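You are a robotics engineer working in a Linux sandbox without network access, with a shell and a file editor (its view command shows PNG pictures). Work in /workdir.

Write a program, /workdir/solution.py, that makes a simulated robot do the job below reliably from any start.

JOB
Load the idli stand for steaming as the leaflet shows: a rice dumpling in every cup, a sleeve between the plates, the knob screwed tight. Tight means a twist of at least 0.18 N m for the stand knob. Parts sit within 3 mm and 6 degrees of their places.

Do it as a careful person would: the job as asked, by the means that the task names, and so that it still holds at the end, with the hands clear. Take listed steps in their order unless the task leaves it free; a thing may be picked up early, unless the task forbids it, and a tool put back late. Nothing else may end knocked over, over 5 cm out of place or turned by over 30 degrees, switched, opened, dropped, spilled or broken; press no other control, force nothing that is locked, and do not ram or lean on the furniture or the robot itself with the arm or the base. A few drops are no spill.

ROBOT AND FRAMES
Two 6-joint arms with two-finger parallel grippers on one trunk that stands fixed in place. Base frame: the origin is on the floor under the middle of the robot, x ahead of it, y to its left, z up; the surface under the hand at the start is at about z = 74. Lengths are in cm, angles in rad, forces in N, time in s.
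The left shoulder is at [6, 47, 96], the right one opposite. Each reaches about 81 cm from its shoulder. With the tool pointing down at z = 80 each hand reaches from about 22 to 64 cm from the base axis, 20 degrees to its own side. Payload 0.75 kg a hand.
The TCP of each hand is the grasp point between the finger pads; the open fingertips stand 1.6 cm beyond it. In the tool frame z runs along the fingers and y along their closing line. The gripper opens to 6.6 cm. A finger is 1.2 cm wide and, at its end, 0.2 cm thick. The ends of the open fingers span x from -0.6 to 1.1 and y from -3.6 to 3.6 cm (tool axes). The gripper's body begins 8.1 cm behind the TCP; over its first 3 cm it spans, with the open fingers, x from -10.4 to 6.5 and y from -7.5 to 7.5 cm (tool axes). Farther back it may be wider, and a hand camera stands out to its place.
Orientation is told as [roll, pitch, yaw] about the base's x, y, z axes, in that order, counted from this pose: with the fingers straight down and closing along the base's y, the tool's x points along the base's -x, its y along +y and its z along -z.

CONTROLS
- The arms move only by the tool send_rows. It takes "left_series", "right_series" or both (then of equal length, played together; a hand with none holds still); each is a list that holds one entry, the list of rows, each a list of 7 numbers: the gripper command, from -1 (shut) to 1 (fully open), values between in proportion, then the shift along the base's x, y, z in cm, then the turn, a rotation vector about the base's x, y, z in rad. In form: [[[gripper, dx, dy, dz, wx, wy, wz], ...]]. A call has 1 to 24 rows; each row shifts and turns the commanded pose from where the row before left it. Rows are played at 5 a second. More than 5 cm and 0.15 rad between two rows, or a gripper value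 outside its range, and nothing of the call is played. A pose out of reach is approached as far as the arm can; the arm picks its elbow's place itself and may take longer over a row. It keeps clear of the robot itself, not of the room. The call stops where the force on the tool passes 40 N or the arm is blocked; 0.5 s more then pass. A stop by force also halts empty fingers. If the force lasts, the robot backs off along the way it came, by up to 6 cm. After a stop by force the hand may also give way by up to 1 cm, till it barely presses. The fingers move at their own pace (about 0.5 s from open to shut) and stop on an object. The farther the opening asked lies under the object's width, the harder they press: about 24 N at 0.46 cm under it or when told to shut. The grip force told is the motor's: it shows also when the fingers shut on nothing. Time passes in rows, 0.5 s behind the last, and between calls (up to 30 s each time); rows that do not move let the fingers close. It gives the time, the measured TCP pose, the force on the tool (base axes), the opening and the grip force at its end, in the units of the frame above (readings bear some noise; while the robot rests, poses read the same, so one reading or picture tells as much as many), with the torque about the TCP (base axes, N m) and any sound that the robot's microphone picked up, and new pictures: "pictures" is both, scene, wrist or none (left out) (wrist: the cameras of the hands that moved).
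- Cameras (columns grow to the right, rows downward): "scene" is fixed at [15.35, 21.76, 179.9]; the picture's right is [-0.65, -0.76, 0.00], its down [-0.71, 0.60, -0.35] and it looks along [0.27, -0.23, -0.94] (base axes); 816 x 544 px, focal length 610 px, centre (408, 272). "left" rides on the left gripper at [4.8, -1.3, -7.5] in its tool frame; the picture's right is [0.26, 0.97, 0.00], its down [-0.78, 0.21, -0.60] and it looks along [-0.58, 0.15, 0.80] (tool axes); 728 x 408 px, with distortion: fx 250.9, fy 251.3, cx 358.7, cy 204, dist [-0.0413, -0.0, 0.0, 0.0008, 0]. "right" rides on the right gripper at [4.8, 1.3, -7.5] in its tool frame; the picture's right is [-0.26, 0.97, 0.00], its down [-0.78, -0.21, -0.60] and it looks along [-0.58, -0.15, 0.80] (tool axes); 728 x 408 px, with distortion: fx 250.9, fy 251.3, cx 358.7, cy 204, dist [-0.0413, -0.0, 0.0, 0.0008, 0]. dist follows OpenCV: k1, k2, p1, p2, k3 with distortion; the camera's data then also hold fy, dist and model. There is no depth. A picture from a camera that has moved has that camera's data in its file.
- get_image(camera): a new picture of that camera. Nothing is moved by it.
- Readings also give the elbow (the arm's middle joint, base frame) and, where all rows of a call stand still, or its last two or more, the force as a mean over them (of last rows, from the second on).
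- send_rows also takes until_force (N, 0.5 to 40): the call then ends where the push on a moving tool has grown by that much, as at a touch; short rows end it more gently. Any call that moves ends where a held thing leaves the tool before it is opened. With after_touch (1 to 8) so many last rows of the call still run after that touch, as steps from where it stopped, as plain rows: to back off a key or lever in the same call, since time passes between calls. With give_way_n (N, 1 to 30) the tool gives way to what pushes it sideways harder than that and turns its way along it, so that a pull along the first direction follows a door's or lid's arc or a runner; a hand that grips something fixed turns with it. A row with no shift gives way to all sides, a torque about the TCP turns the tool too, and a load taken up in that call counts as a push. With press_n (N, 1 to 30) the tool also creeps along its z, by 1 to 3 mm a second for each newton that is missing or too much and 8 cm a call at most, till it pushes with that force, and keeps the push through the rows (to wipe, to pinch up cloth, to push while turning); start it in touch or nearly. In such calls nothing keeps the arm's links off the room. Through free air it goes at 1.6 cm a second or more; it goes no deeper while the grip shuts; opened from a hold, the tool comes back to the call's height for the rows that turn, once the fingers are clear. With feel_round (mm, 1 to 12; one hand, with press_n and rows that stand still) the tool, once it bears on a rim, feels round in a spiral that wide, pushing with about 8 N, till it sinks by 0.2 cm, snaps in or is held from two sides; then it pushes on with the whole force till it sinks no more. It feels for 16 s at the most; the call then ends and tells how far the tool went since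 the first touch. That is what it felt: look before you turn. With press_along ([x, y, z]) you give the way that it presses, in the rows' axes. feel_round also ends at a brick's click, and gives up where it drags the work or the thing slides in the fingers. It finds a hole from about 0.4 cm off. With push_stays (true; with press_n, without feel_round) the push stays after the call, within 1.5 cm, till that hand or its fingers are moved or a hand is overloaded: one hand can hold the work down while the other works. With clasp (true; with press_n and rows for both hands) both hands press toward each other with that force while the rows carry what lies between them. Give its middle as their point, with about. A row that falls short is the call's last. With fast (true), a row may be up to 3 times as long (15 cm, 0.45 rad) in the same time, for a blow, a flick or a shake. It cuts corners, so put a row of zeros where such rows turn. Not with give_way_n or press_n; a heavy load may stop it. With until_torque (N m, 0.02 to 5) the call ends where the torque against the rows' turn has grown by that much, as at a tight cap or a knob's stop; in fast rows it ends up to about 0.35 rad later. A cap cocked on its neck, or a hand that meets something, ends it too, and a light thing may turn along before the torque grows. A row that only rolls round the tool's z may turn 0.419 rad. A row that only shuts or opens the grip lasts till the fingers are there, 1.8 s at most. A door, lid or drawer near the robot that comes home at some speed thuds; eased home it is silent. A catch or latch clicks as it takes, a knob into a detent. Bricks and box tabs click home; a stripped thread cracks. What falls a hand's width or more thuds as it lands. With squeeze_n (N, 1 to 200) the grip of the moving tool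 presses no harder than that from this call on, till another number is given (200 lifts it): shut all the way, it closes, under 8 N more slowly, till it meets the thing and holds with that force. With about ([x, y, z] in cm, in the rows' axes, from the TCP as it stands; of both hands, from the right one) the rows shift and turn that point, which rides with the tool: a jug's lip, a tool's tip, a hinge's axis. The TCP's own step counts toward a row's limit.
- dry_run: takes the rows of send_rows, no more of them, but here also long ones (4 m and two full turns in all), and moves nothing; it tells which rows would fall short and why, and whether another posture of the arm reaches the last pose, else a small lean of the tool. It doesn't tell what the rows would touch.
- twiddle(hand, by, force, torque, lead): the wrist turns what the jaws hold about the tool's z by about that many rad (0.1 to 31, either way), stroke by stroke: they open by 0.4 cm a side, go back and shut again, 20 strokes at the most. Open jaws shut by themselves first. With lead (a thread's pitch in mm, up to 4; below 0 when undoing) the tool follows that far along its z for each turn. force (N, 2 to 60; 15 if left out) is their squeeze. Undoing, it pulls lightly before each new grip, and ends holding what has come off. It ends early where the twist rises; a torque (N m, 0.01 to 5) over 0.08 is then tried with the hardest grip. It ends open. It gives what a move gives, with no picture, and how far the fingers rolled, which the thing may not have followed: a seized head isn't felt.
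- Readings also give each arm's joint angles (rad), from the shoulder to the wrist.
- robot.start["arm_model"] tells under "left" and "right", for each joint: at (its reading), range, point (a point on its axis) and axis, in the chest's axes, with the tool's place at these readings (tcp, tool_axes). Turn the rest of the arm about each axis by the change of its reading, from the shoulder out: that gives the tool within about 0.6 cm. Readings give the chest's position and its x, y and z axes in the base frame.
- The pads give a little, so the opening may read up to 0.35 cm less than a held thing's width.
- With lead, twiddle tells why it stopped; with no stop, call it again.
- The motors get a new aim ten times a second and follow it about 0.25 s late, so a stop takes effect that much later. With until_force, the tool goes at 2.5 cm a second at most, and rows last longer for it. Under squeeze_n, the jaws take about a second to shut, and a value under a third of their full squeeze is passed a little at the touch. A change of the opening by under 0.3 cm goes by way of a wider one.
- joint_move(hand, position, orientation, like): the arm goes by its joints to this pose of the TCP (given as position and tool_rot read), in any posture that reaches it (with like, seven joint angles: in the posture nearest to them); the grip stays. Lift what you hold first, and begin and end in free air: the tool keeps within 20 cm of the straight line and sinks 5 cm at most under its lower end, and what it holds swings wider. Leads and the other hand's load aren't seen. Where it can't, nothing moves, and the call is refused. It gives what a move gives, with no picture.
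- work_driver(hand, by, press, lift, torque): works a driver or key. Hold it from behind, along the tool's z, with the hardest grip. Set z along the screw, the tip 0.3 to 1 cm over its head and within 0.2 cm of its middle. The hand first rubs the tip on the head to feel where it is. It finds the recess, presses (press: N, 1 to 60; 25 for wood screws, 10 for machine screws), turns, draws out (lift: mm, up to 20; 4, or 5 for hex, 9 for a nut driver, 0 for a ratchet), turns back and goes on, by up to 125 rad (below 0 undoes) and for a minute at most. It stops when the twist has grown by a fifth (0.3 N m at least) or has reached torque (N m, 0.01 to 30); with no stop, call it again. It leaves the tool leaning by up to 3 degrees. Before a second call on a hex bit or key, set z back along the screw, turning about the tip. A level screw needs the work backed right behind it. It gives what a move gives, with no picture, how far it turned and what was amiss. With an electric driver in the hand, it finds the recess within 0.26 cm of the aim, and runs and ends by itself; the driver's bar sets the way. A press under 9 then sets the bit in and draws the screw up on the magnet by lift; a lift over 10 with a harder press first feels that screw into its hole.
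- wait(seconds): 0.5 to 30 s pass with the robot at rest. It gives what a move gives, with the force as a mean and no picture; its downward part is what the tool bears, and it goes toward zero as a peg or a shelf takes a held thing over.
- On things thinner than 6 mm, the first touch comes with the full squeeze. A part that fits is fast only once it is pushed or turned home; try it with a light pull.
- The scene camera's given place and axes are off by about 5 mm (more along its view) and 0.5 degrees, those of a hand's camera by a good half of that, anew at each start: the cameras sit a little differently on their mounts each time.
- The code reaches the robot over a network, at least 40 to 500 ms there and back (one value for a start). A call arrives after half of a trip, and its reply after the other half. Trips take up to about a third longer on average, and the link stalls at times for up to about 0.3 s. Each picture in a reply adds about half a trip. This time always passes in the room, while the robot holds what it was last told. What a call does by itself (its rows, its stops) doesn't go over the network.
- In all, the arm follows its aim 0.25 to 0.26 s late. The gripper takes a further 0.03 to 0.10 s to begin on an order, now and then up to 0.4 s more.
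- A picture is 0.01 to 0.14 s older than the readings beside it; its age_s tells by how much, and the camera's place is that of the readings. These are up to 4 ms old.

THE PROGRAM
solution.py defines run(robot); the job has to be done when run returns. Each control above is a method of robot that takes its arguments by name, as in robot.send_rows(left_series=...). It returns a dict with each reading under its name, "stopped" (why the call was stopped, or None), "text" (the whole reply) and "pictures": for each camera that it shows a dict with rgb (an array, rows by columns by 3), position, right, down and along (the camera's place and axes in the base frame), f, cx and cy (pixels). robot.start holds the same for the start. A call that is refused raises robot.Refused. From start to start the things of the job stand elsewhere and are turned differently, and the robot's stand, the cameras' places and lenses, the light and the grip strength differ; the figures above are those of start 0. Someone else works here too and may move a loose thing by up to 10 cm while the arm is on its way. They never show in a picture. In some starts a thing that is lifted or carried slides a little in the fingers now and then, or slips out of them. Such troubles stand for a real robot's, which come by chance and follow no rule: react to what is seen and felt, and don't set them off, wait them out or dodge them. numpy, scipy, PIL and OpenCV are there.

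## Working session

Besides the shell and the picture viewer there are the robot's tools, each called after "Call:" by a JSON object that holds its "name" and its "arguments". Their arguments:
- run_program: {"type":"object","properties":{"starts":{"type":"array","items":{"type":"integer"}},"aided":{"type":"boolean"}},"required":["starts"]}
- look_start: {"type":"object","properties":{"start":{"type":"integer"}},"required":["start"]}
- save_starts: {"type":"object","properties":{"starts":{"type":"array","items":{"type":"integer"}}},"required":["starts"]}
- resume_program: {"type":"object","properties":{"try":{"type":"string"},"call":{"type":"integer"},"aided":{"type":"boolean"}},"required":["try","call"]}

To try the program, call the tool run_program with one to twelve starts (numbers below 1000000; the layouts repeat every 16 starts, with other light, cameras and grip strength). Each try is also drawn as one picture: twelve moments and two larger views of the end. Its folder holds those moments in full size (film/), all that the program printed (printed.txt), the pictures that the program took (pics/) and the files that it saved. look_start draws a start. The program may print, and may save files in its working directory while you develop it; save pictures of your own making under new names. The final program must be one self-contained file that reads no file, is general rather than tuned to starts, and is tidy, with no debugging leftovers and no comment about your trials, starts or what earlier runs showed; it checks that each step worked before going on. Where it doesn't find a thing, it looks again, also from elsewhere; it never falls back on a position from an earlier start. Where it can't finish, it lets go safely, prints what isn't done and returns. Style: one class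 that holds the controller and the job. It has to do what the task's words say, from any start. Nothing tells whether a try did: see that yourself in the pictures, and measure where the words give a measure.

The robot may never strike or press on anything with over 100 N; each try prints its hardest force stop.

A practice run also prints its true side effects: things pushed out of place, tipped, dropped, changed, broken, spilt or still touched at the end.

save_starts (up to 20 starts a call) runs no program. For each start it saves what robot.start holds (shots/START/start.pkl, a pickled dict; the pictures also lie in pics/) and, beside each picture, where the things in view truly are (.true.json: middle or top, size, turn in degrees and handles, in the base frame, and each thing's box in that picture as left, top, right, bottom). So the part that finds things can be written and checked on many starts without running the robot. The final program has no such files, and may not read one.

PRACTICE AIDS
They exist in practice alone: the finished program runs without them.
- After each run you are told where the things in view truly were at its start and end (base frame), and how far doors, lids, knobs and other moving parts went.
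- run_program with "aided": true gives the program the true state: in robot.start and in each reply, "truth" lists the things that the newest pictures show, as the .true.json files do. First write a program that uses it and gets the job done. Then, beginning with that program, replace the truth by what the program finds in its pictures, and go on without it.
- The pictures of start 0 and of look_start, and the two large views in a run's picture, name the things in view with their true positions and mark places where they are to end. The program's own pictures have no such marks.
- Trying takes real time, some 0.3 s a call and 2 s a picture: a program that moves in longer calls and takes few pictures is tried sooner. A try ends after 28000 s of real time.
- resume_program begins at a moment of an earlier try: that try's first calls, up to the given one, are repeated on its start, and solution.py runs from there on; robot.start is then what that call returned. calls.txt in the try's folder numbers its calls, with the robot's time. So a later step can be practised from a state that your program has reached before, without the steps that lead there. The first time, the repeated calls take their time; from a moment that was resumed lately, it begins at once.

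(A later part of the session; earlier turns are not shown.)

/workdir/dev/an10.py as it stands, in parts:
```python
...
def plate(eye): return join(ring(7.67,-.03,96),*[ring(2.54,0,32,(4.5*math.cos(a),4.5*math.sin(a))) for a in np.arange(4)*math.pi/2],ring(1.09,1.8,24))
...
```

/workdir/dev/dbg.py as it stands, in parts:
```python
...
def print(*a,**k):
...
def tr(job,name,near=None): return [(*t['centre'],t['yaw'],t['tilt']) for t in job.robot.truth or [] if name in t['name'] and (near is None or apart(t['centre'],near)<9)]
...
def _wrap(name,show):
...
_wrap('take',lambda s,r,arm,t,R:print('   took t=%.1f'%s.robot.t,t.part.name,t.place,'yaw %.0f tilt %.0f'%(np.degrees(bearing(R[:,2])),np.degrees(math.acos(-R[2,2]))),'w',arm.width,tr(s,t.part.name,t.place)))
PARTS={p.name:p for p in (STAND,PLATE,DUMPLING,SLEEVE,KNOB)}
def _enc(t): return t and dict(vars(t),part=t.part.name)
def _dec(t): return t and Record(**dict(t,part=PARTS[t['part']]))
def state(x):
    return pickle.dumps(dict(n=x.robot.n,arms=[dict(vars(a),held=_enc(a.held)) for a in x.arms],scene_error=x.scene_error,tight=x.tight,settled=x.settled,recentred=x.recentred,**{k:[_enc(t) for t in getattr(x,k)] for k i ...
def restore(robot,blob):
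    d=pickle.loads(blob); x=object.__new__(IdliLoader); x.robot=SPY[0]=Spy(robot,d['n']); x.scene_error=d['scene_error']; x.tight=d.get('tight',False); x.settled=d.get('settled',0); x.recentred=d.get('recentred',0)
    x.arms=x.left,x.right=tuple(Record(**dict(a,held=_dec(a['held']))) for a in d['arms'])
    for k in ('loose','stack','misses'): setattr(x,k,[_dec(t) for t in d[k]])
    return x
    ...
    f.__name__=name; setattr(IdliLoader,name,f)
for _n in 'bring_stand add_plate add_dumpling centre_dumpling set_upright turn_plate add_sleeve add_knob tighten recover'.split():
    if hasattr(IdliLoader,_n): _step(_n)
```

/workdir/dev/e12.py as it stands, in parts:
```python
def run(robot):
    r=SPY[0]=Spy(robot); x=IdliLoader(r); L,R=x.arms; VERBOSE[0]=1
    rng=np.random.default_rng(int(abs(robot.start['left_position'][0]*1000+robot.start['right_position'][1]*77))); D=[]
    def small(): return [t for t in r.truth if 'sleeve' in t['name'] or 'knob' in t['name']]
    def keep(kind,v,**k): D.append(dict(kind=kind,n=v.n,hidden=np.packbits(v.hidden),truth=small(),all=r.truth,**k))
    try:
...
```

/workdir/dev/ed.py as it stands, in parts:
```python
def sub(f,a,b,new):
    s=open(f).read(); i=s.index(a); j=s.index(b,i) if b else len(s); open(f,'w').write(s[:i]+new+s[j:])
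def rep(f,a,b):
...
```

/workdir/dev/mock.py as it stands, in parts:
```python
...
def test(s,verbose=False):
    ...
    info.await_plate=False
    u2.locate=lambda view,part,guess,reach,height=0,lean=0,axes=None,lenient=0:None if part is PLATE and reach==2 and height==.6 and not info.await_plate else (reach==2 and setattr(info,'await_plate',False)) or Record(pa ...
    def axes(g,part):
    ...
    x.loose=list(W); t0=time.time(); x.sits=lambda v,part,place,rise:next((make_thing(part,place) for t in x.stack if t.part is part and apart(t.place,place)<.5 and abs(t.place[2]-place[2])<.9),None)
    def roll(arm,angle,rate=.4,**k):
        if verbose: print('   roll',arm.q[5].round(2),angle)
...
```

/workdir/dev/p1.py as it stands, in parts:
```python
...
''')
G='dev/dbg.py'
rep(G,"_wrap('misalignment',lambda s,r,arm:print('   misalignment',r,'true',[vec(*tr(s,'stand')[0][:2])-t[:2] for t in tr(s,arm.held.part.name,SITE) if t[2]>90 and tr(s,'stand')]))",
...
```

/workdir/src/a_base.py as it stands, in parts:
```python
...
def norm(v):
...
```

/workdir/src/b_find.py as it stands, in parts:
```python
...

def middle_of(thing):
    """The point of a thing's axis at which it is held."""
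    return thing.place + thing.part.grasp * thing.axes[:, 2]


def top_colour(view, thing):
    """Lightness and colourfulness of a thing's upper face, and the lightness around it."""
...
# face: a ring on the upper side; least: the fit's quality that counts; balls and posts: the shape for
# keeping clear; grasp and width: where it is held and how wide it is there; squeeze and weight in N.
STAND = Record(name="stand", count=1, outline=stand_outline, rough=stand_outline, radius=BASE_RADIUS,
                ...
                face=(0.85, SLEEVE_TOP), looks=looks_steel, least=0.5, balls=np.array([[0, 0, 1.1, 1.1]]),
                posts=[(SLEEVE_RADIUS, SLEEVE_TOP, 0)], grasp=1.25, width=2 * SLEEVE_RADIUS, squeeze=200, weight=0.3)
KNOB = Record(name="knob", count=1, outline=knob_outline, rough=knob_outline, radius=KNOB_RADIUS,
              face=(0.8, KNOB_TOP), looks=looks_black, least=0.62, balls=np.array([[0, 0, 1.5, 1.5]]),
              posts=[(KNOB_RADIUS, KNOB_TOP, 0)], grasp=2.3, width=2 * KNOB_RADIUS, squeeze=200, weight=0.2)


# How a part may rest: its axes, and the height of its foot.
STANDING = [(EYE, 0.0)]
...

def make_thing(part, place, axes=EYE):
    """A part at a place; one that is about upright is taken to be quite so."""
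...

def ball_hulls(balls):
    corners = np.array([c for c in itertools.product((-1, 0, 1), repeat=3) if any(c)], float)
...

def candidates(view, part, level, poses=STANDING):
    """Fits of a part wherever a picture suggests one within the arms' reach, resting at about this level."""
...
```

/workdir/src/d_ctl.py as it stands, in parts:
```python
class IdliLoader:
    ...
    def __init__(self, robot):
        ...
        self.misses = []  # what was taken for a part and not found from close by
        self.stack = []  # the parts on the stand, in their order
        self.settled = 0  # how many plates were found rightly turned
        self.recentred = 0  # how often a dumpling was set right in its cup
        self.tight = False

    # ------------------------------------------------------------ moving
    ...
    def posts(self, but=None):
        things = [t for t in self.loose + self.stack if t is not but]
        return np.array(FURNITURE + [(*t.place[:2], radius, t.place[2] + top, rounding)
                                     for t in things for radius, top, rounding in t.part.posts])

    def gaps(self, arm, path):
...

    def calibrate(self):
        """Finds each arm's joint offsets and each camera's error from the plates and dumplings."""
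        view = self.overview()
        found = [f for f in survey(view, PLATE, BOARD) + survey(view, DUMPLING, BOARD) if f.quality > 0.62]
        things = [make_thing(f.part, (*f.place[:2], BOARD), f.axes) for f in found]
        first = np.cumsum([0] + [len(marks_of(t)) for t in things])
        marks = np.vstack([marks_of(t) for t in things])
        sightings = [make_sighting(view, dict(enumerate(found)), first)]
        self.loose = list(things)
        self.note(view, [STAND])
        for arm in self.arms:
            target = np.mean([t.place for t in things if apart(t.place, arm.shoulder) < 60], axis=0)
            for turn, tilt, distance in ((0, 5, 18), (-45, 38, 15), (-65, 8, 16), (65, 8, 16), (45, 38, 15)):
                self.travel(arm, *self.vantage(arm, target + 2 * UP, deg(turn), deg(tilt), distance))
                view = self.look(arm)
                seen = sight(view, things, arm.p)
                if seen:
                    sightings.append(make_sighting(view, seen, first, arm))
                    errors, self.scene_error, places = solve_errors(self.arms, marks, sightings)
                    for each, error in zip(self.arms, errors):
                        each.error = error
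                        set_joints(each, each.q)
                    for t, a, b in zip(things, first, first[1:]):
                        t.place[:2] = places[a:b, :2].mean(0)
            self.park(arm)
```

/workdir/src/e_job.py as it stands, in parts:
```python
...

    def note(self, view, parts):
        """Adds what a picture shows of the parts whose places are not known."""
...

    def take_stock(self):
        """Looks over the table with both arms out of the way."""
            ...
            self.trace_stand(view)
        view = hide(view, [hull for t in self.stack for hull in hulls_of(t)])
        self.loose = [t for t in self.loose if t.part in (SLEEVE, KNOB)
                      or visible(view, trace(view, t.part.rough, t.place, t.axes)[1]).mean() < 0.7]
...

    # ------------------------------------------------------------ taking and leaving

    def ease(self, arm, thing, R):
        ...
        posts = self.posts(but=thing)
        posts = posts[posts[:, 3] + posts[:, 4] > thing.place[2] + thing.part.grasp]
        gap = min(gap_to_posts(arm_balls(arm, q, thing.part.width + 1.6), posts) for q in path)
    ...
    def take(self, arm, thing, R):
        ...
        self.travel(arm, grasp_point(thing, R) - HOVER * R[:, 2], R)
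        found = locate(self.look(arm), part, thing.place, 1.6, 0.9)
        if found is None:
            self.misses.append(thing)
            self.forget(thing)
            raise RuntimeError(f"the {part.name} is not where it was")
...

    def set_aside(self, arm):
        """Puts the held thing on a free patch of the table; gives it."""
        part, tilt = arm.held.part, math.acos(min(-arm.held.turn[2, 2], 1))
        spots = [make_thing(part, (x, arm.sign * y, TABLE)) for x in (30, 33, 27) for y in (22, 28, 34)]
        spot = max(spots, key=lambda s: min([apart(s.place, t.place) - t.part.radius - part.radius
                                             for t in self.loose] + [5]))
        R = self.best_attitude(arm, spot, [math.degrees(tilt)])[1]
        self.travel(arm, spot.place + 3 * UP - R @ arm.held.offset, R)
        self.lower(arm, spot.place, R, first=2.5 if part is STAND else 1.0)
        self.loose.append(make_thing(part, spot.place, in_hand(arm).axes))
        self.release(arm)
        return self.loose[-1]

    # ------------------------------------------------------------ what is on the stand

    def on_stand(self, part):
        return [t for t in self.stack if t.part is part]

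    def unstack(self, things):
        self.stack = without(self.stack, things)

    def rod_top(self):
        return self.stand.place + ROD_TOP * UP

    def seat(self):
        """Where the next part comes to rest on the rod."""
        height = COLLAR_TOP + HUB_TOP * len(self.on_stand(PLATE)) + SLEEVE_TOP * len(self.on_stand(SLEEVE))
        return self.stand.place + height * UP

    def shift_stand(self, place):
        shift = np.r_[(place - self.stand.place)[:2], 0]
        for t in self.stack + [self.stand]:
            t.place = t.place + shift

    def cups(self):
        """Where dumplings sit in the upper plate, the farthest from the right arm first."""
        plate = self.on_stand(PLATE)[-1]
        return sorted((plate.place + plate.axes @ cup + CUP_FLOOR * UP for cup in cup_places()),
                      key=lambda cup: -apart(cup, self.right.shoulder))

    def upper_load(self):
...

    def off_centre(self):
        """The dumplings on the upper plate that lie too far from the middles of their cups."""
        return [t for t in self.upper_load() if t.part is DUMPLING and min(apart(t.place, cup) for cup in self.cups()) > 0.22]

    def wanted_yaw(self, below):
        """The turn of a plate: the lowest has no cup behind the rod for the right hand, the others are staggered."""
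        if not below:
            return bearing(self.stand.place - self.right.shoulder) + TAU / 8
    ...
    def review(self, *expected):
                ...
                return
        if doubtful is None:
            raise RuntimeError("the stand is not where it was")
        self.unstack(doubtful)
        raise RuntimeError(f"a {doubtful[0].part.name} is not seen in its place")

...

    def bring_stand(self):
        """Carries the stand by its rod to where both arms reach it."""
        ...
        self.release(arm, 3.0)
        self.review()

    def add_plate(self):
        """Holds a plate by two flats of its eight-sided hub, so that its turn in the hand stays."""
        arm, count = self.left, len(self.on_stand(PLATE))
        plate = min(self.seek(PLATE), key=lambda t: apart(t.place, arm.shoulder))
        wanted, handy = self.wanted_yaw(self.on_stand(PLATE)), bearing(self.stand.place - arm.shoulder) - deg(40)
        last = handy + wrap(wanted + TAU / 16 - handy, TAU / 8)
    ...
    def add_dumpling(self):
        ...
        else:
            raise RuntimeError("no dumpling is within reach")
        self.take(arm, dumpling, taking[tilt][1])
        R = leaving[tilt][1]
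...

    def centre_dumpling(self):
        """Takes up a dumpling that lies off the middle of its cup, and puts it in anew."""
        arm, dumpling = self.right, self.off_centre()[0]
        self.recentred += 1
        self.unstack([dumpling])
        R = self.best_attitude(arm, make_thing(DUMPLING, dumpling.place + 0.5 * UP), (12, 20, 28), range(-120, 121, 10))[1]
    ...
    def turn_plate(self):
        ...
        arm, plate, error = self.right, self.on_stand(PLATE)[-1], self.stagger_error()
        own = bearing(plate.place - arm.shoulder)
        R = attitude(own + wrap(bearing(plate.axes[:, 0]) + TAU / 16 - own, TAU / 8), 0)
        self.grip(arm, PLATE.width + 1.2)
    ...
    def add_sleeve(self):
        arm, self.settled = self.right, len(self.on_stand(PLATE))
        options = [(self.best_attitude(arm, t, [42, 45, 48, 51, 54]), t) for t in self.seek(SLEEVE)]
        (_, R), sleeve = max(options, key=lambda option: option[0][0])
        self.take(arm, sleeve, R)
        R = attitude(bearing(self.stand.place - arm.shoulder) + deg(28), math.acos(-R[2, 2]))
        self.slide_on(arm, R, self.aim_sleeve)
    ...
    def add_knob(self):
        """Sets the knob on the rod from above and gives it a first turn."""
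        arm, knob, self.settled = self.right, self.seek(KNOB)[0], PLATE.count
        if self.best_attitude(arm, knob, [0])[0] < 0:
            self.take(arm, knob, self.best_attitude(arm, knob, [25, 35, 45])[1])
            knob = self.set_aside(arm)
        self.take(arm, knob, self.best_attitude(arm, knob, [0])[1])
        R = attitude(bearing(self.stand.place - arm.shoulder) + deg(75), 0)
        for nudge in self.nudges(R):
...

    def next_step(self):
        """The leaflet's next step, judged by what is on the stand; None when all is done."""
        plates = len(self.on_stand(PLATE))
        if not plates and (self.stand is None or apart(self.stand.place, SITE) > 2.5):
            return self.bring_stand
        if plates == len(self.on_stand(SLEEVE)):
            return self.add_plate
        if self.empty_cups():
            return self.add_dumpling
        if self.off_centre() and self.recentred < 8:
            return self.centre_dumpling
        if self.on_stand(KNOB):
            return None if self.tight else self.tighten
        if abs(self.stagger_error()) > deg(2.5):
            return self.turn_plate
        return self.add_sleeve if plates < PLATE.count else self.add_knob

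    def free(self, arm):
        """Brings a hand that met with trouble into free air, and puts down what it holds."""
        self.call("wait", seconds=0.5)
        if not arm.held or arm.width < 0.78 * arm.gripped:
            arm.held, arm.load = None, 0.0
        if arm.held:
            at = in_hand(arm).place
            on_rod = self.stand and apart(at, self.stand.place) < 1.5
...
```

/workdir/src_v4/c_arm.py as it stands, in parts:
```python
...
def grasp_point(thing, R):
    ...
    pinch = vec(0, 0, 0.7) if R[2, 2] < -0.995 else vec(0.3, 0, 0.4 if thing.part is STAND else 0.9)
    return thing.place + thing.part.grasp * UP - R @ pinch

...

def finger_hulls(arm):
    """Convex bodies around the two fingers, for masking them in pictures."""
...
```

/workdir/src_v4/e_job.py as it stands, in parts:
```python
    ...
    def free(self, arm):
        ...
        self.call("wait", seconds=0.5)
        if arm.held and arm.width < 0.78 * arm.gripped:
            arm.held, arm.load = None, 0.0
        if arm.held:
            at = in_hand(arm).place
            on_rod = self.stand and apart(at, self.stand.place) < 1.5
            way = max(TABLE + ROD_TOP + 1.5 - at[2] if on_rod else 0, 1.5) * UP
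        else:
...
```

View /workdir/dev/a.png

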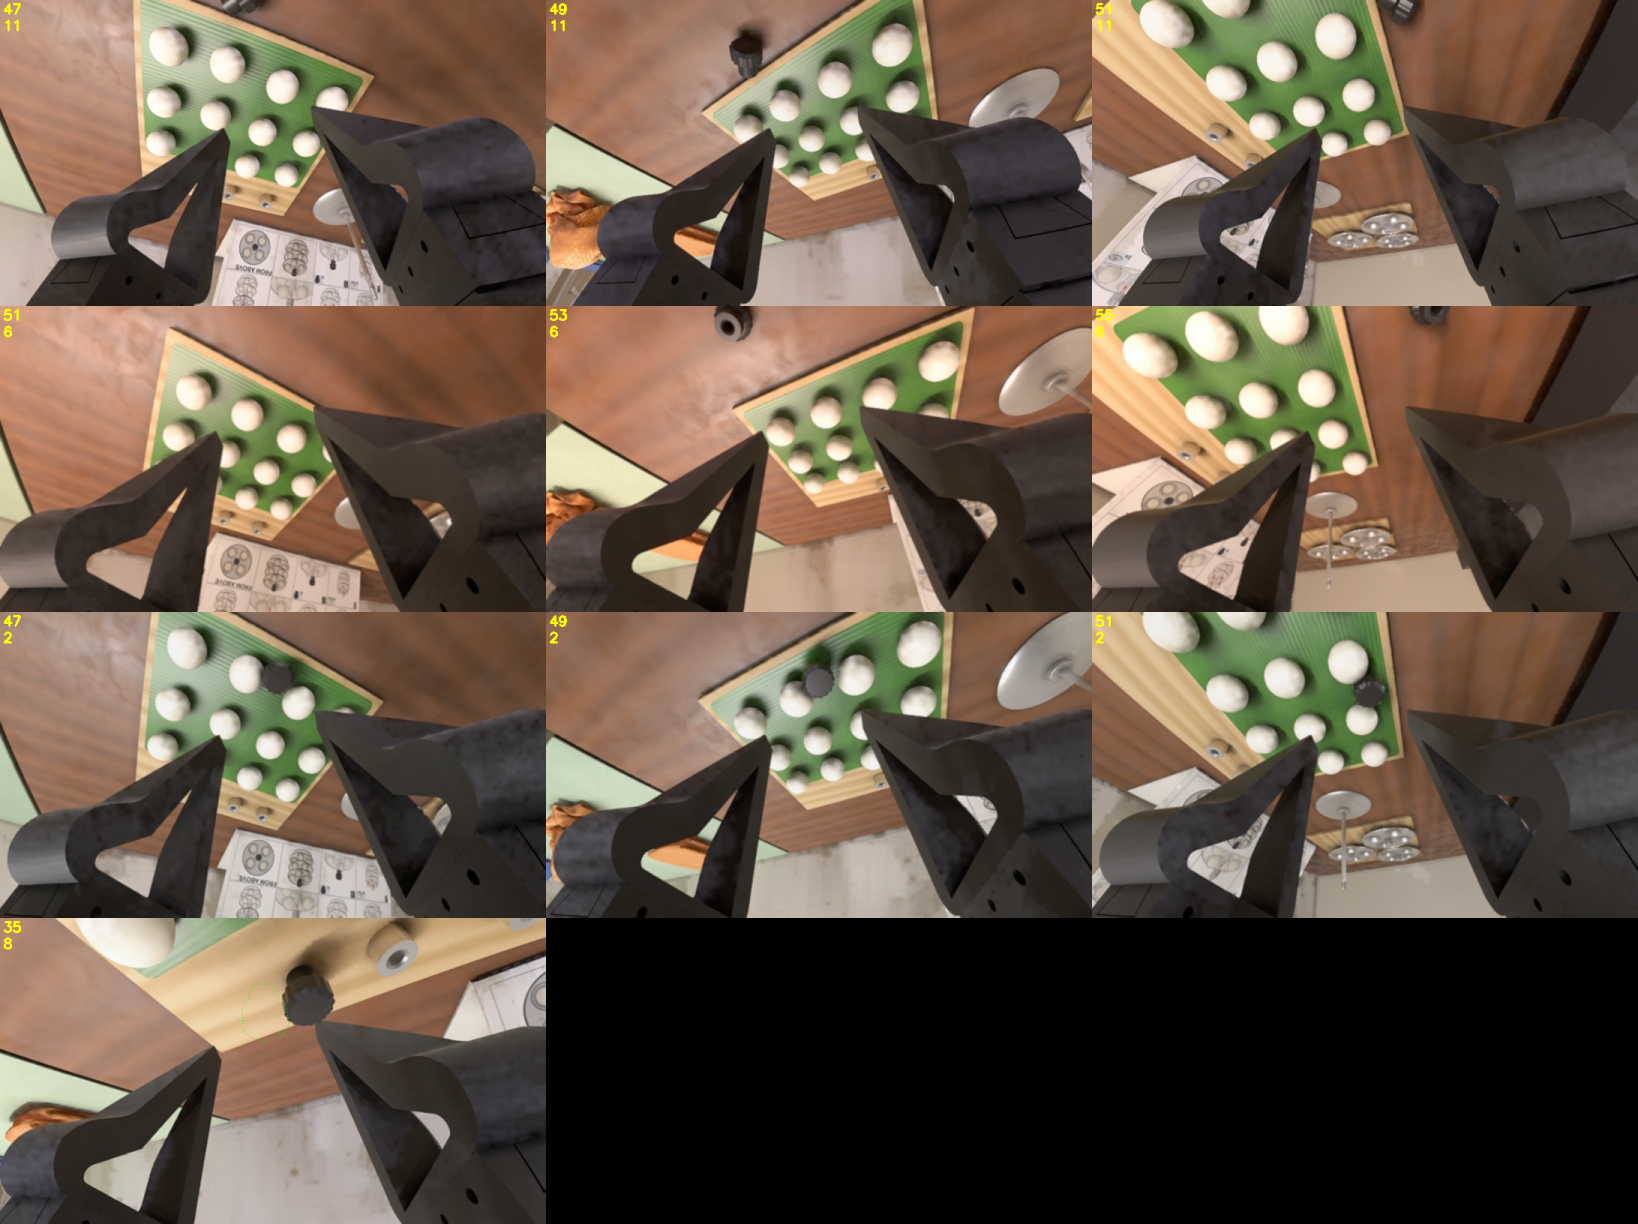

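```bash
cd /workdir && cat > dev/edit5.py <<'EOF'
import sys; sys.path.insert(0,'dev')
from ed import *
sub(B,"def middle_of(","def top_colour(",'''def middle_of(thing):
    """The point of a thing's axis at which it is held."""
    return thing.place + (thing.part.grasp if upright(thing.axes) else thing.part.waist) * thing.axes[:, 2]


''')
rep(B,"# keeping clear; grasp and width: where it is held and how wide it is there; squeeze and weight in N.",
      "# keeping clear; grasp, waist and width: where it is held, upright or fallen, and how wide it is there;\n# squeeze and weight in N.")
rep(B,"grasp=1.25, width=2 * SLEEVE_RADIUS, squeeze=200, weight=0.3)","grasp=1.25, waist=0.9, width=2 * SLEEVE_RADIUS,\n                squeeze=200, weight=0.3)")
rep(B,"grasp=2.3, width=2 * KNOB_RADIUS, squeeze=200, weight=0.2)","grasp=2.3, waist=1.95, width=2 * KNOB_RADIUS,\n              squeeze=200, weight=0.2)")
sub(B,"# How a part may rest","def make_thing(",'''def resting_poses(part, fallen):
    """A part's axes and the height of its foot for each way it may rest."""
    poses = [(EYE, 0.0)]
    if fallen and part is SLEEVE:
        poses += [(rz(k * TAU / 12) @ ry(deg(90)), 1.05) for k in range(6)]
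    if fallen and part is KNOB:
        poses += [(rz(k * TAU / 12) @ ry(deg(83)), 1.3) for k in range(12)] + [(ry(deg(180)), KNOB_TOP)]
    return poses


''')
rep(B,"squeeze=200, weight=0.2)\n\ndef resting","squeeze=200, weight=0.2)\n\n\ndef resting") if "weight=0.2)\n\ndef resting" in open(B).read() else None
rep(B,'''def ball_hulls(''','''def posts_of(thing):
    """Upright posts (x, y, radius, top, rounding) that hold a thing."""
    if upright(thing.axes):
        return [(*thing.place[:2], radius, thing.place[2] + top, rounding) for radius, top, rounding in thing.part.posts]
    x, y, z = middle_of(thing)
    return [(x, y, 0, z, 1.25 * thing.part.radius)]


def ball_hulls(''')
sub(B,"def candidates(",None,'''def candidates(view, part, level, axes=EYE):
    """Fits of a part with about these axes and its foot at about this level, within the arms' reach."""
    farthest = 200 if part.radius >= DUMPLING_RADIUS else 32
    tiles = [vec(x, y, level) for x, y in itertools.product(np.arange(20, 72, 6.0), np.arange(-60, 67, 6.0))]
    tiles = [tile for tile in tiles if (tile - view.position) @ view.axes[2] > 6 and norm(tile - view.position) < farthest
             and visible(view, project(view, tile + ring(3, 0, 8)[0])).any()]
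    if not tiles:
        return []
    places, scores, _ = zip(*(scan(view, part.rough, tile, axes, 3.1) for tile in tiles))
    count, lean = (40 if part.radius < 3 else 10, 0.01) if upright(axes) else (10, 0.15)
    doubt = [1, 1, 0.5, lean, lean, 0.1 if part is PLATE else lean]
    fits = [refine(view, part, start, start, doubt, None if upright(axes) else axes)
            for start in peaks(np.vstack(places), np.concatenate(scores), 0.7 * part.radius, count)]
    return [f for f in fits if f.sure and f.seen > 0.6]


def distinct(fits):
    """The best of each cluster of fits, the best first."""
    found = []
    for f in sorted(fits, key=lambda f: -f.quality):
        if all(apart(middle_of(f), middle_of(g)) > 0.85 * (f.part.radius + g.part.radius) for g in found):
            found.append(f)
    return found


def survey(view, part, level):
    """All upright parts of one kind that a picture shows."""
    return distinct(candidates(view, part, level))


def survey_views(views, part, levels, fallen):
    """The parts of one kind on which several pictures agree, resting on one of some levels close together."""
    found = []
    for view, (axes, height) in itertools.product(views, resting_poses(part, fallen)):
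        doubt = [0.2] * 3 + [0.01 if upright(axes) else 0.06] * 3
        for f, level in itertools.product(candidates(view, part, np.mean(levels) + height, axes), levels):
            sight_line = f.place - view.position
            place = view.position + sight_line * (level + height - view.position[2]) / sight_line[2]
            fits = [g for g in (refine(each, part, place, place, doubt, f.axes) for each in views) if g.seen > 0.6]
            if len(fits) > 1:
                quality = np.mean([g.quality * (1 if g.sure else 0.7) for g in fits]) + 0.03 * upright(axes)
                found.append(Record(part=part, place=np.mean([g.place for g in fits], axis=0), axes=f.axes, quality=quality))
    return distinct([f for f in found if f.quality > 0.66])
''')
rep(C,"    return thing.place + thing.part.grasp * UP - R @ pinch","    return middle_of(thing) - R @ pinch")
rep(C,'''def finger_hulls(''','''def righting(part, axis):
    """The tool's tilt that sets a part with this axis (in the tool's frame) most upright, and the lean left."""
    tilt = wrap(math.atan2(-axis[0], -axis[2]), TAU / 2 if part is SLEEVE else TAU)
    possible = float(np.clip(tilt, deg(-40), deg(54)))
    return possible, abs(tilt - possible)


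def finger_hulls(''')
rep(D,'''        things = [t for t in self.loose + self.stack if t is not but]
        return np.array(FURNITURE + [(*t.place[:2], radius, t.place[2] + top, rounding)
                                     for t in things for radius, top, rounding in t.part.posts])
''','''        return np.array(FURNITURE + [post for t in self.loose + self.stack if t is not but for post in posts_of(t)])
''')
rep(D,"        self.stack = []  #","        self.lost = []  # parts that slipped or were missed, where that happened\n        self.stack = []  #")

sub(J,"    def note(","    def take_stock(",'''    def note(self, finds):
        """Adds those of the finds that can be parts whose places are not known."""
        for f in finds:
            middle = middle_of(f)
            taken = any(apart(middle, middle_of(t)) < 0.6 * (t.part.radius + f.part.radius)
                        and (t.part is not STAND and t.part is not PLATE or f.place[2] < t.place[2] + DECK - 0.4)
                        for t in self.loose + self.stack)
            doubted = sum(t.part is f.part and apart(middle, middle_of(t)) < 1.5 for t in self.misses) > 1
            if self.missing(f.part) and not taken and not doubted:
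                self.loose.append(make_thing(f.part, (*f.place[:2], TABLE) if f.part is STAND else f.place, f.axes))

    def note_large(self, view, parts=(STAND, PLATE, DUMPLING)):
        """Notes the parts on the table that one picture is enough to tell."""
        view = self.off_stand(view)
        for part in parts:
            if self.missing(part):
                self.note(survey(view, part, TABLE if part is STAND else BOARD))

    def off_stand(self, view):
        return hide(view, [hull for t in self.stack for hull in hulls_of(t)])

''')
sub(J,"        view = hide(view, [hull for t in self.stack for hull in hulls_of(t)])\n        self.loose","    # ------------------------------------------------------------ taking",'''        free = self.off_stand(view)
        self.loose = [t for t in self.loose if t.part in (SLEEVE, KNOB) or self.on_plate(t)
                      or visible(free, trace(free, t.part.rough, t.place, t.axes)[1]).mean() < 0.7]
        self.note_large(view)

    def on_plate(self, thing):
        return bool(self.stack) and thing.part is not STAND and apart(thing.place, self.stand.place) < PLATE_RADIUS

    def search(self, spot, fallen=False):
        """Looks at a patch of the table from three sides, and notes the parts whose places are not known."""
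        arm = self.left if spot[1] > 8 else self.right
        self.park(self.other(arm))
        self.grip(arm, OPEN)
        on_stand = self.stack and apart(spot, self.stand.place) < PLATE_RADIUS + 4
        deck = self.on_stand(PLATE)[-1].place[2] + DECK if on_stand else BOARD
        aim = vec(spot[0], spot[1], deck) + 3 * heading(bearing(arm.shoulder - spot))
        steep, flat = self.views(arm, aim, 8, 17, (0, 50, -50)), self.views(arm, aim, 35, 13, (25, -25, 0))
        order = (flat, steep) if apart(spot, arm.shoulder) > 58 else (steep, flat)
        views = list(itertools.islice(itertools.chain(*order), 3))
        for view in views:
            self.note_large(view)
        for part in (KNOB, SLEEVE, DUMPLING):
            if self.missing(part) and on_stand:
                self.note([f for f in survey_views(views, part, [deck], fallen) if self.on_plate(f)])
            if self.missing(part) and part is not DUMPLING:
                self.note(survey_views([self.off_stand(view) for view in views], part, [TABLE, BOARD], fallen))

    def seek(self, part):
        """The loose parts of a kind, or those of them that lie on the stand. If none is known, it is searched for."""
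        spots = [(65, -18), (63, -6), (63, -31), (50, -10), (48, -28), (34, -17), (34, -34), (44, 3), (60, 5),
                 (54, 36), (58, 17), (43, 15), (33, 22), (36, 42), (54, 54)]
        spots = spots[::-1] if part in (STAND, PLATE) else spots
        for fallen, spot in [(False, spot) for spot in spots[:3]] + [(True, spot) for spot in spots + [SITE[:2]]]:
            if any(t.part is part for t in self.loose):
                break
            self.search(vec(*spot, BOARD), fallen)
        found = [t for t in self.loose if t.part is part]
        if not found:
            raise RuntimeError(f"no {part.name} is to be seen")
        return [t for t in found if self.on_plate(t)] or found

''')
rep(J,"posts[:, 3] + posts[:, 4] > thing.place[2] + thing.part.grasp]","posts[:, 3] + posts[:, 4] > middle_of(thing)[2]]")
rep(J,'''        found = locate(self.look(arm), part, thing.place, 1.6, 0.9)
        if found is None:
            self.misses.append(thing)
''','''        pose = {} if upright(thing.axes) else dict(lean=0.1, axes=thing.axes)
        found = locate(self.look(arm), part, thing.place, 1.6, 0.9, **pose)
        if found is None or pose and found.quality < 0.65:
            self.misses.append(thing)
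            self.lost.append(thing)
''')
sub(J,"    def set_aside(","    # ------------------------------------------------------------ what is on",'''    def set_aside(self, arm):
        """Puts the held thing on a free patch of the table, as upright as the hand can hold it there."""
        part = arm.held.part
        spots = [make_thing(part, (x, arm.sign * y, TABLE)) for x in (30, 33, 27) for y in (22, 28, 34)]
        spot = max(spots, key=lambda s: min([apart(s.place, t.place) - t.part.radius - part.radius
                                             for t in self.loose] + [5]))
        tilt = math.degrees(righting(part, arm.held.turn[:, 2])[0])
        R = self.best_attitude(arm, spot, [tilt], range(-180, 180, 15))[1]
        landed = Record(part=part, place=np.zeros(3), axes=R @ arm.held.turn)
        place = spot.place - np.vstack(hulls_of(landed))[:, 2].min(initial=0) * UP * (part is not DUMPLING)
        self.travel(arm, place + 3 * UP - R @ arm.held.offset, R)
        self.lower(arm, place, R, first=2.5 if part is STAND else 1.0)
        self.loose.append(make_thing(part, spot.place, landed.axes if part is PLATE else EYE))
        self.release(arm)

    def put_right(self, things):
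        """Sets one of these things on a free patch, upright if that can be done; else a dumpling that hems it in."""
        options = []
        for thing, arm in itertools.product(things, self.arms):
            axis = thing.axes[:, 2]
            yaws = bearing(axis) + vec(0, TAU / 2) if abs(axis[2]) < 0.7 else np.arange(24) * TAU / 24
            for R in (attitude(yaw, deg(tilt)) for yaw in yaws for tilt in range(-39, 55, 6)):
                ease, lean = self.ease(arm, thing, R), righting(thing.part, R.T @ axis)[1]
                if ease > 0:
                    options.append((ease - 8 * lean - 20 * (arm is self.left), arm, thing, R))
        for dumpling in [] if options else self.loose:
            distance = min(apart(dumpling.place, middle_of(t)) for t in things)
            if dumpling.part is DUMPLING and 0 < distance < 9:
                ease, R = self.best_attitude(self.right, dumpling, (12, 20, 28, 36))
                options += [(-distance, self.right, dumpling, R)] * (ease > 0)
        if not options:
            raise RuntimeError(f"the {things[0].part.name} is out of the hands' reach")
        _, arm, thing, R = max(options, key=lambda option: option[0])
        self.take(arm, thing, R)
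        self.set_aside(arm)

    def fetch(self, part, tilts):
        """Takes a sleeve or the knob upright into the right hand, with one of these tilts; gives the attitude."""
        for _ in range(6):
            things = self.seek(part)
            options = [(*self.best_attitude(self.right, t, tilts), t) for t in things if upright(t.axes)]
            ease, R, thing = max(options, key=lambda option: option[0], default=(-1, None, None))
            if ease > 0:
                self.take(self.right, thing, R)
                return R
            self.put_right(things)
        raise RuntimeError(f"the {part.name} is not to be got at")

''')
rep(J,'''        options = [(self.best_attitude(arm, t, [42, 45, 48, 51, 54]), t) for t in self.seek(SLEEVE)]
        (_, R), sleeve = max(options, key=lambda option: option[0][0])
        self.take(arm, sleeve, R)
''','''        R = self.fetch(SLEEVE, (42, 45, 48, 51, 54))
''')
rep(J,'''        arm, knob, self.settled = self.right, self.seek(KNOB)[0], PLATE.count
        if self.best_attitude(arm, knob, [0])[0] < 0:
            self.take(arm, knob, self.best_attitude(arm, knob, [25, 35, 45])[1])
            knob = self.set_aside(arm)
        self.take(arm, knob, self.best_attitude(arm, knob, [0])[1])
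''','''        arm, self.settled = self.right, PLATE.count
        self.fetch(KNOB, [0])
''')
rep(J,'''            raise RuntimeError("no dumpling is within reach")
''','''            return self.put_right(self.seek(DUMPLING))
''')
rep(J,'''        if not arm.held or arm.width < 0.78 * arm.gripped:
            arm.held, arm.load = None, 0.0
        if arm.held:
''','''        if arm.held and arm.width < 0.78 * arm.gripped:
            self.lost.append(in_hand(arm))
            arm.held = None
        arm.load *= bool(arm.held)
        if arm.held:
''')
rep(J,'''            self.review()

    def work(''','''            self.review()
        while self.lost:
            thing = self.lost.pop()
            if self.missing(thing.part):
                self.search(thing.place, fallen=True)

    def work(''')
rep(D,"        self.note(view, [STAND])","        self.note_large(view, [STAND])")
G='dev/dbg.py'
rep(G,"for k in ('loose','stack','misses')}))","for k in ('loose','stack','misses','lost')}))")
rep(G,"for k in ('loose','stack','misses'): setattr(x,k,[_dec(t) for t in d[k]])","for k in ('loose','stack','misses','lost'): setattr(x,k,[_dec(t) for t in d.get(k,[])])")
rep(G,"centre_dumpling set_upright ","centre_dumpling ")
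rep(G,"PARTS={p.name","_wrap('search',lambda s,r,spot,fallen=0:print('   searched #%d t=%.0f'%(s.robot.n,s.robot.t),spot,fallen,[(t.part.name,t.place,t.axes[:,2]) for t in s.loose if t.part in (SLEEVE,KNOB) or s.on_plate(t)],'missing',[s.missing(p) for p in PARTS.values()]))\n_wrap('set_aside',lambda s,r,arm:print('   set aside #%d'%s.robot.n,s.loose[-1].part.name,s.loose[-1].place,tr(s,s.loose[-1].part.name,s.loose[-1].place)))\nPARTS={p.name")
EOF
python3 dev/edit5.py && grep -n "weight=0.2)" -A4 src/b_find.py && sed -n '/def recover/,$p' src/e_job.py
```

```text
62:              squeeze=200, weight=0.2)
63-
64-
65-def resting_poses(part, fallen):
66-    """A part's axes and the height of its foot for each way it may rest."""
    def recover(self):
        """After trouble: frees the hands, and looks anew at the table and the stand."""
        for arm in self.arms:
            self.free(arm)
        self.take_stock()
        if self.stack or self.next_step() != self.bring_stand:
            self.review()
        while self.lost:
            thing = self.lost.pop()
            if self.missing(thing.part):
                self.search(thing.place, fallen=True)

    def work(self):
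        """Does step after step; gives up when troubles keep it from getting on."""
        troubles, step, most = 0, self.next_step(), 0
        while step and troubles < 10:
            try:
                step()
                step = self.next_step()
            except (RuntimeError, self.robot.Refused) as trouble:
                print(f"Trouble: {trouble}.")
                troubles, step = troubles + 1, self.recover
            if len(self.stack) > most:
                troubles, most = 0, len(self.stack)
```

```bash
cd /workdir && cat > dev/edit6.py <<'EOF'
import sys; sys.path.insert(0,'dev')
from ed import *
sub(J,"    def note(","    def note_large(",'''    def placed(self):
        """Whether the stand is where it is loaded."""
        return bool(self.stack) or self.stand is not None and apart(self.stand.place, SITE) < 2.5

    def on_plate(self, thing):
        """Whether a loose thing lies on the stand's upper plate."""
        return (bool(self.stack) and apart(thing.place, self.stand.place) < PLATE_RADIUS
                and thing.place[2] > self.on_stand(PLATE)[-1].place[2] + 0.8)

    def note(self, finds):
        """Adds those of the finds that can be parts whose places are not known."""
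        for f in finds:
            near = self.loose + self.stack
            if self.on_plate(f):
                near = self.upper_load() + [t for t in self.loose if self.on_plate(t)]
            taken = any(apart(middle_of(f), middle_of(t)) < np.sort([f.part.radius, t.part.radius]) @ [0.3, 1] for t in near)
            doubted = sum(t.part is f.part and apart(middle_of(f), middle_of(t)) < 1.5 for t in self.misses) > 1
            if self.missing(f.part) and not taken and not doubted:
                self.loose.append(make_thing(f.part, (*f.place[:2], TABLE) if f.part is STAND else f.place, f.axes))

''')
sub(J,"        free = self.off_stand(view)\n","    def search(",'''        free = self.off_stand(view)
        self.loose = [t for t in self.loose if t.part in (SLEEVE, KNOB) or t.part is STAND and self.placed()
                      or visible(free, trace(free, t.part.rough, t.place, t.axes)[1]).mean() < 0.7]
        self.note_large(view)

''')
rep(J,"[:, 2].min(initial=0) * UP * (part is not DUMPLING)","[:, 2].min() * UP")
rep(J,'''        if doubtful is None:
            raise''','''        if doubtful is None:
            if not self.stack:
                self.forget(self.stand)
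            raise''')
sub(J,"    def off_centre(","    def wanted_yaw(",'''    def off_centre(self):
        """The dumplings on the upper plate that lie too far from the middles of their cups."""
        limit = 0.22 if self.touch_ups < 8 else 0.35
        return [t for t in self.upper_load()
                if t.part is DUMPLING and min(apart(t.place, cup) for cup in self.cups()) > limit]

''')
rep(J,"        self.recentred += 1\n","        self.touch_ups += 1\n")
rep(J,'''        own = bearing(plate.place - arm.shoulder)
''','''        self.touch_ups += 1
        own = bearing(plate.place - arm.shoulder)
''')
rep(D,"        self.recentred = 0  # how often a dumpling was set right in its cup\n        self.tight = False\n","        self.touch_ups = 0  # how often a part on the stand was set right\n        self.ready = self.tight = False\n")
sub(J,"    def next_step(","    def free(",'''    def next_step(self):
        """The leaflet's next step, judged by what is on the stand; None when all is done."""
        plates = len(self.on_stand(PLATE))
        if not self.ready:
            return self.prepare
        if not self.placed():
            return self.bring_stand
        if plates == len(self.on_stand(SLEEVE)):
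            return self.add_plate
        if self.empty_cups():
            return self.add_dumpling
        if self.off_centre():
            return self.centre_dumpling
        if self.on_stand(KNOB):
            return None if self.tight else self.tighten
        if abs(self.stagger_error()) > deg(2.5 if self.touch_ups < 8 else 5):
            return self.turn_plate
        return self.add_sleeve if plates < PLATE.count else self.add_knob

''')
rep(J,'''    def bring_stand(self):''','''    def prepare(self):
        for arm in self.arms:
            self.jump(arm, joints_for(arm, *self.rest_pose(arm)))
        self.calibrate()
        self.take_stock()
        self.ready = True

    def bring_stand(self):''')
rep(J,"        if self.stack or self.next_step() != self.bring_stand:\n","        if self.placed():\n")
sub(J,"    def work(",None,'''    def attempt(self, step, *arguments):
        """Does a step; False if it met with trouble."""
        try:
            step(*arguments)
        except (RuntimeError, self.robot.Refused) as trouble:
            print(f"Trouble: {trouble}.")
            return False
        return True

    def work(self):
        """Does step after step, till all is done or many steps have brought nothing more on the stand."""
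        step, most, idle = self.next_step(), 0, 0
        while step and idle < 24:
            step = self.next_step() if self.attempt(step) else self.recover
            most, idle = (len(self.stack), 0) if len(self.stack) > most else (most, idle + 1)
        for arm in self.arms:
            if any(self.attempt(self.free, arm) for _ in range(3)):
                self.attempt(self.park, arm)
        self.report()

    def report(self):
        counts = {part.name: part.count - len(self.on_stand(part)) for part in (PLATE, DUMPLING, SLEEVE, KNOB)}
        undone = [f"{name}s still to be put on: {count}" for name, count in counts.items() if count]
        if self.stack and self.off_centre():
            undone.append("a dumpling lies off the middle of its cup")
        if not self.tight:
            undone.append("the knob is not screwed tight")
        print(f"Not done: {'; '.join(undone)}." if undone else "Done: the stand is loaded and its knob is tight.")
''')
open('src/z_run.py','w').write('''

def run(robot):
    IdliLoader(robot).work()
''')
sub(D,"    def calibrate(",None,'''    def calibrate(self):
        """Finds each arm's joint offsets and each camera's error from the plates and dumplings."""
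        view = self.overview()
        found = [f for f in survey(view, PLATE, BOARD) + survey(view, DUMPLING, BOARD) if f.quality > 0.62]
        things = [make_thing(f.part, (*f.place[:2], BOARD), f.axes) for f in found]
        targets = [[t.place for t in things if apart(t.place, arm.shoulder) < 60] for arm in self.arms]
        if not all(targets):
            raise RuntimeError("the plates and dumplings are not to be seen")
        first = np.cumsum([0] + [len(marks_of(t)) for t in things])
        marks = np.vstack([marks_of(t) for t in things])
        sightings = [make_sighting(view, dict(enumerate(found)), first)]
        self.loose = list(things)
        self.note_large(view, [STAND])
        sides = ((0, 5, 18), (-45, 38, 15), (-65, 8, 16), (65, 8, 16), (45, 38, 15), (0, 30, 15), (-30, 20, 17), (30, 20, 17))
        for arm, places in zip(self.arms, targets):
            target, count = np.mean(places, axis=0) + 2 * UP, 0
            for view in (view for turn, *pose in sides for view in self.views(arm, target, *pose, [turn])):
                seen = sight(view, things, arm.p)
                if seen:
                    sightings.append(make_sighting(view, seen, first, arm))
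                    errors, self.scene_error, solved = solve_errors(self.arms, marks, sightings)
                    for each, error in zip(self.arms, errors):
                        each.error = error
                        set_joints(each, each.q)
                    for t, a, b in zip(things, first, first[1:]):
                        t.place[:2] = solved[a:b, :2].mean(0)
                    count += 1
                if count == 5:
                    break
            self.park(arm)
            if count < 3:
                raise RuntimeError(f"the {arm.name} hand's camera sees too little")
''')
G='dev/dbg.py'
rep(G,"recentred=x.recentred","touch_ups=x.touch_ups,ready=x.ready")
rep(G,"x.recentred=d.get('recentred',0)","x.touch_ups=d.get('touch_ups',0); x.ready=d.get('ready',True)")
M='dev/mock.py'
sub(M,"    def roll(arm,angle","    try:\n        while",'''    def roll(arm,angle):
        set_joints(arm,np.r_[arm.q[:5],angle]); arm.command=arm.q; info.rolls+=1
        return .4 if info.rolls>85 else 0
    info.rolls=0; x.roll=roll; x.jump=lambda *a:None; x.ready=True
''')
rep(M,"lambda view,part,guess,reach,height=0,lean=0,axes=None,lenient=0:","lambda view,part,guess,reach,height=0,lean=0,axes=None,lenient=0:")
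EOF
python3 dev/edit6.py && time python3 dev/mock.py "range(16)"
```

```text
0 gap 1.26 add_dumpling3 time 516 cpu 5
1 gap 1.26 add_dumpling3 time 517 cpu 5
2 gap 1.26 add_dumpling3 time 516 cpu 5
3 gap 1.26 add_dumpling4 time 516 cpu 5
4 gap 1.26 add_dumpling3 time 515 cpu 5
5 gap 1.28 add_dumpling2 time 517 cpu 4
6 gap 1.26 add_dumpling4 time 512 cpu 5
7 gap 1.26 add_dumpling3 time 515 cpu 5
8 gap 1.26 add_dumpling3 time 518 cpu 5
9 gap 1.26 add_dumpling4 time 517 cpu 5
10 gap 1.26 add_dumpling3 time 517 cpu 4
11 gap 1.26 add_dumpling4 time 515 cpu 5
12 gap 1.26 add_dumpling3 time 515 cpu 5
13 gap 1.26 add_dumpling3 time 522 cpu 5
14 gap 1.26 add_dumpling3 time 514 cpu 5
15 gap 1.26 add_dumpling3 time 517 cpu 5
real	1m16.825s
user	1m16.271s
sys	0m0.172s
```

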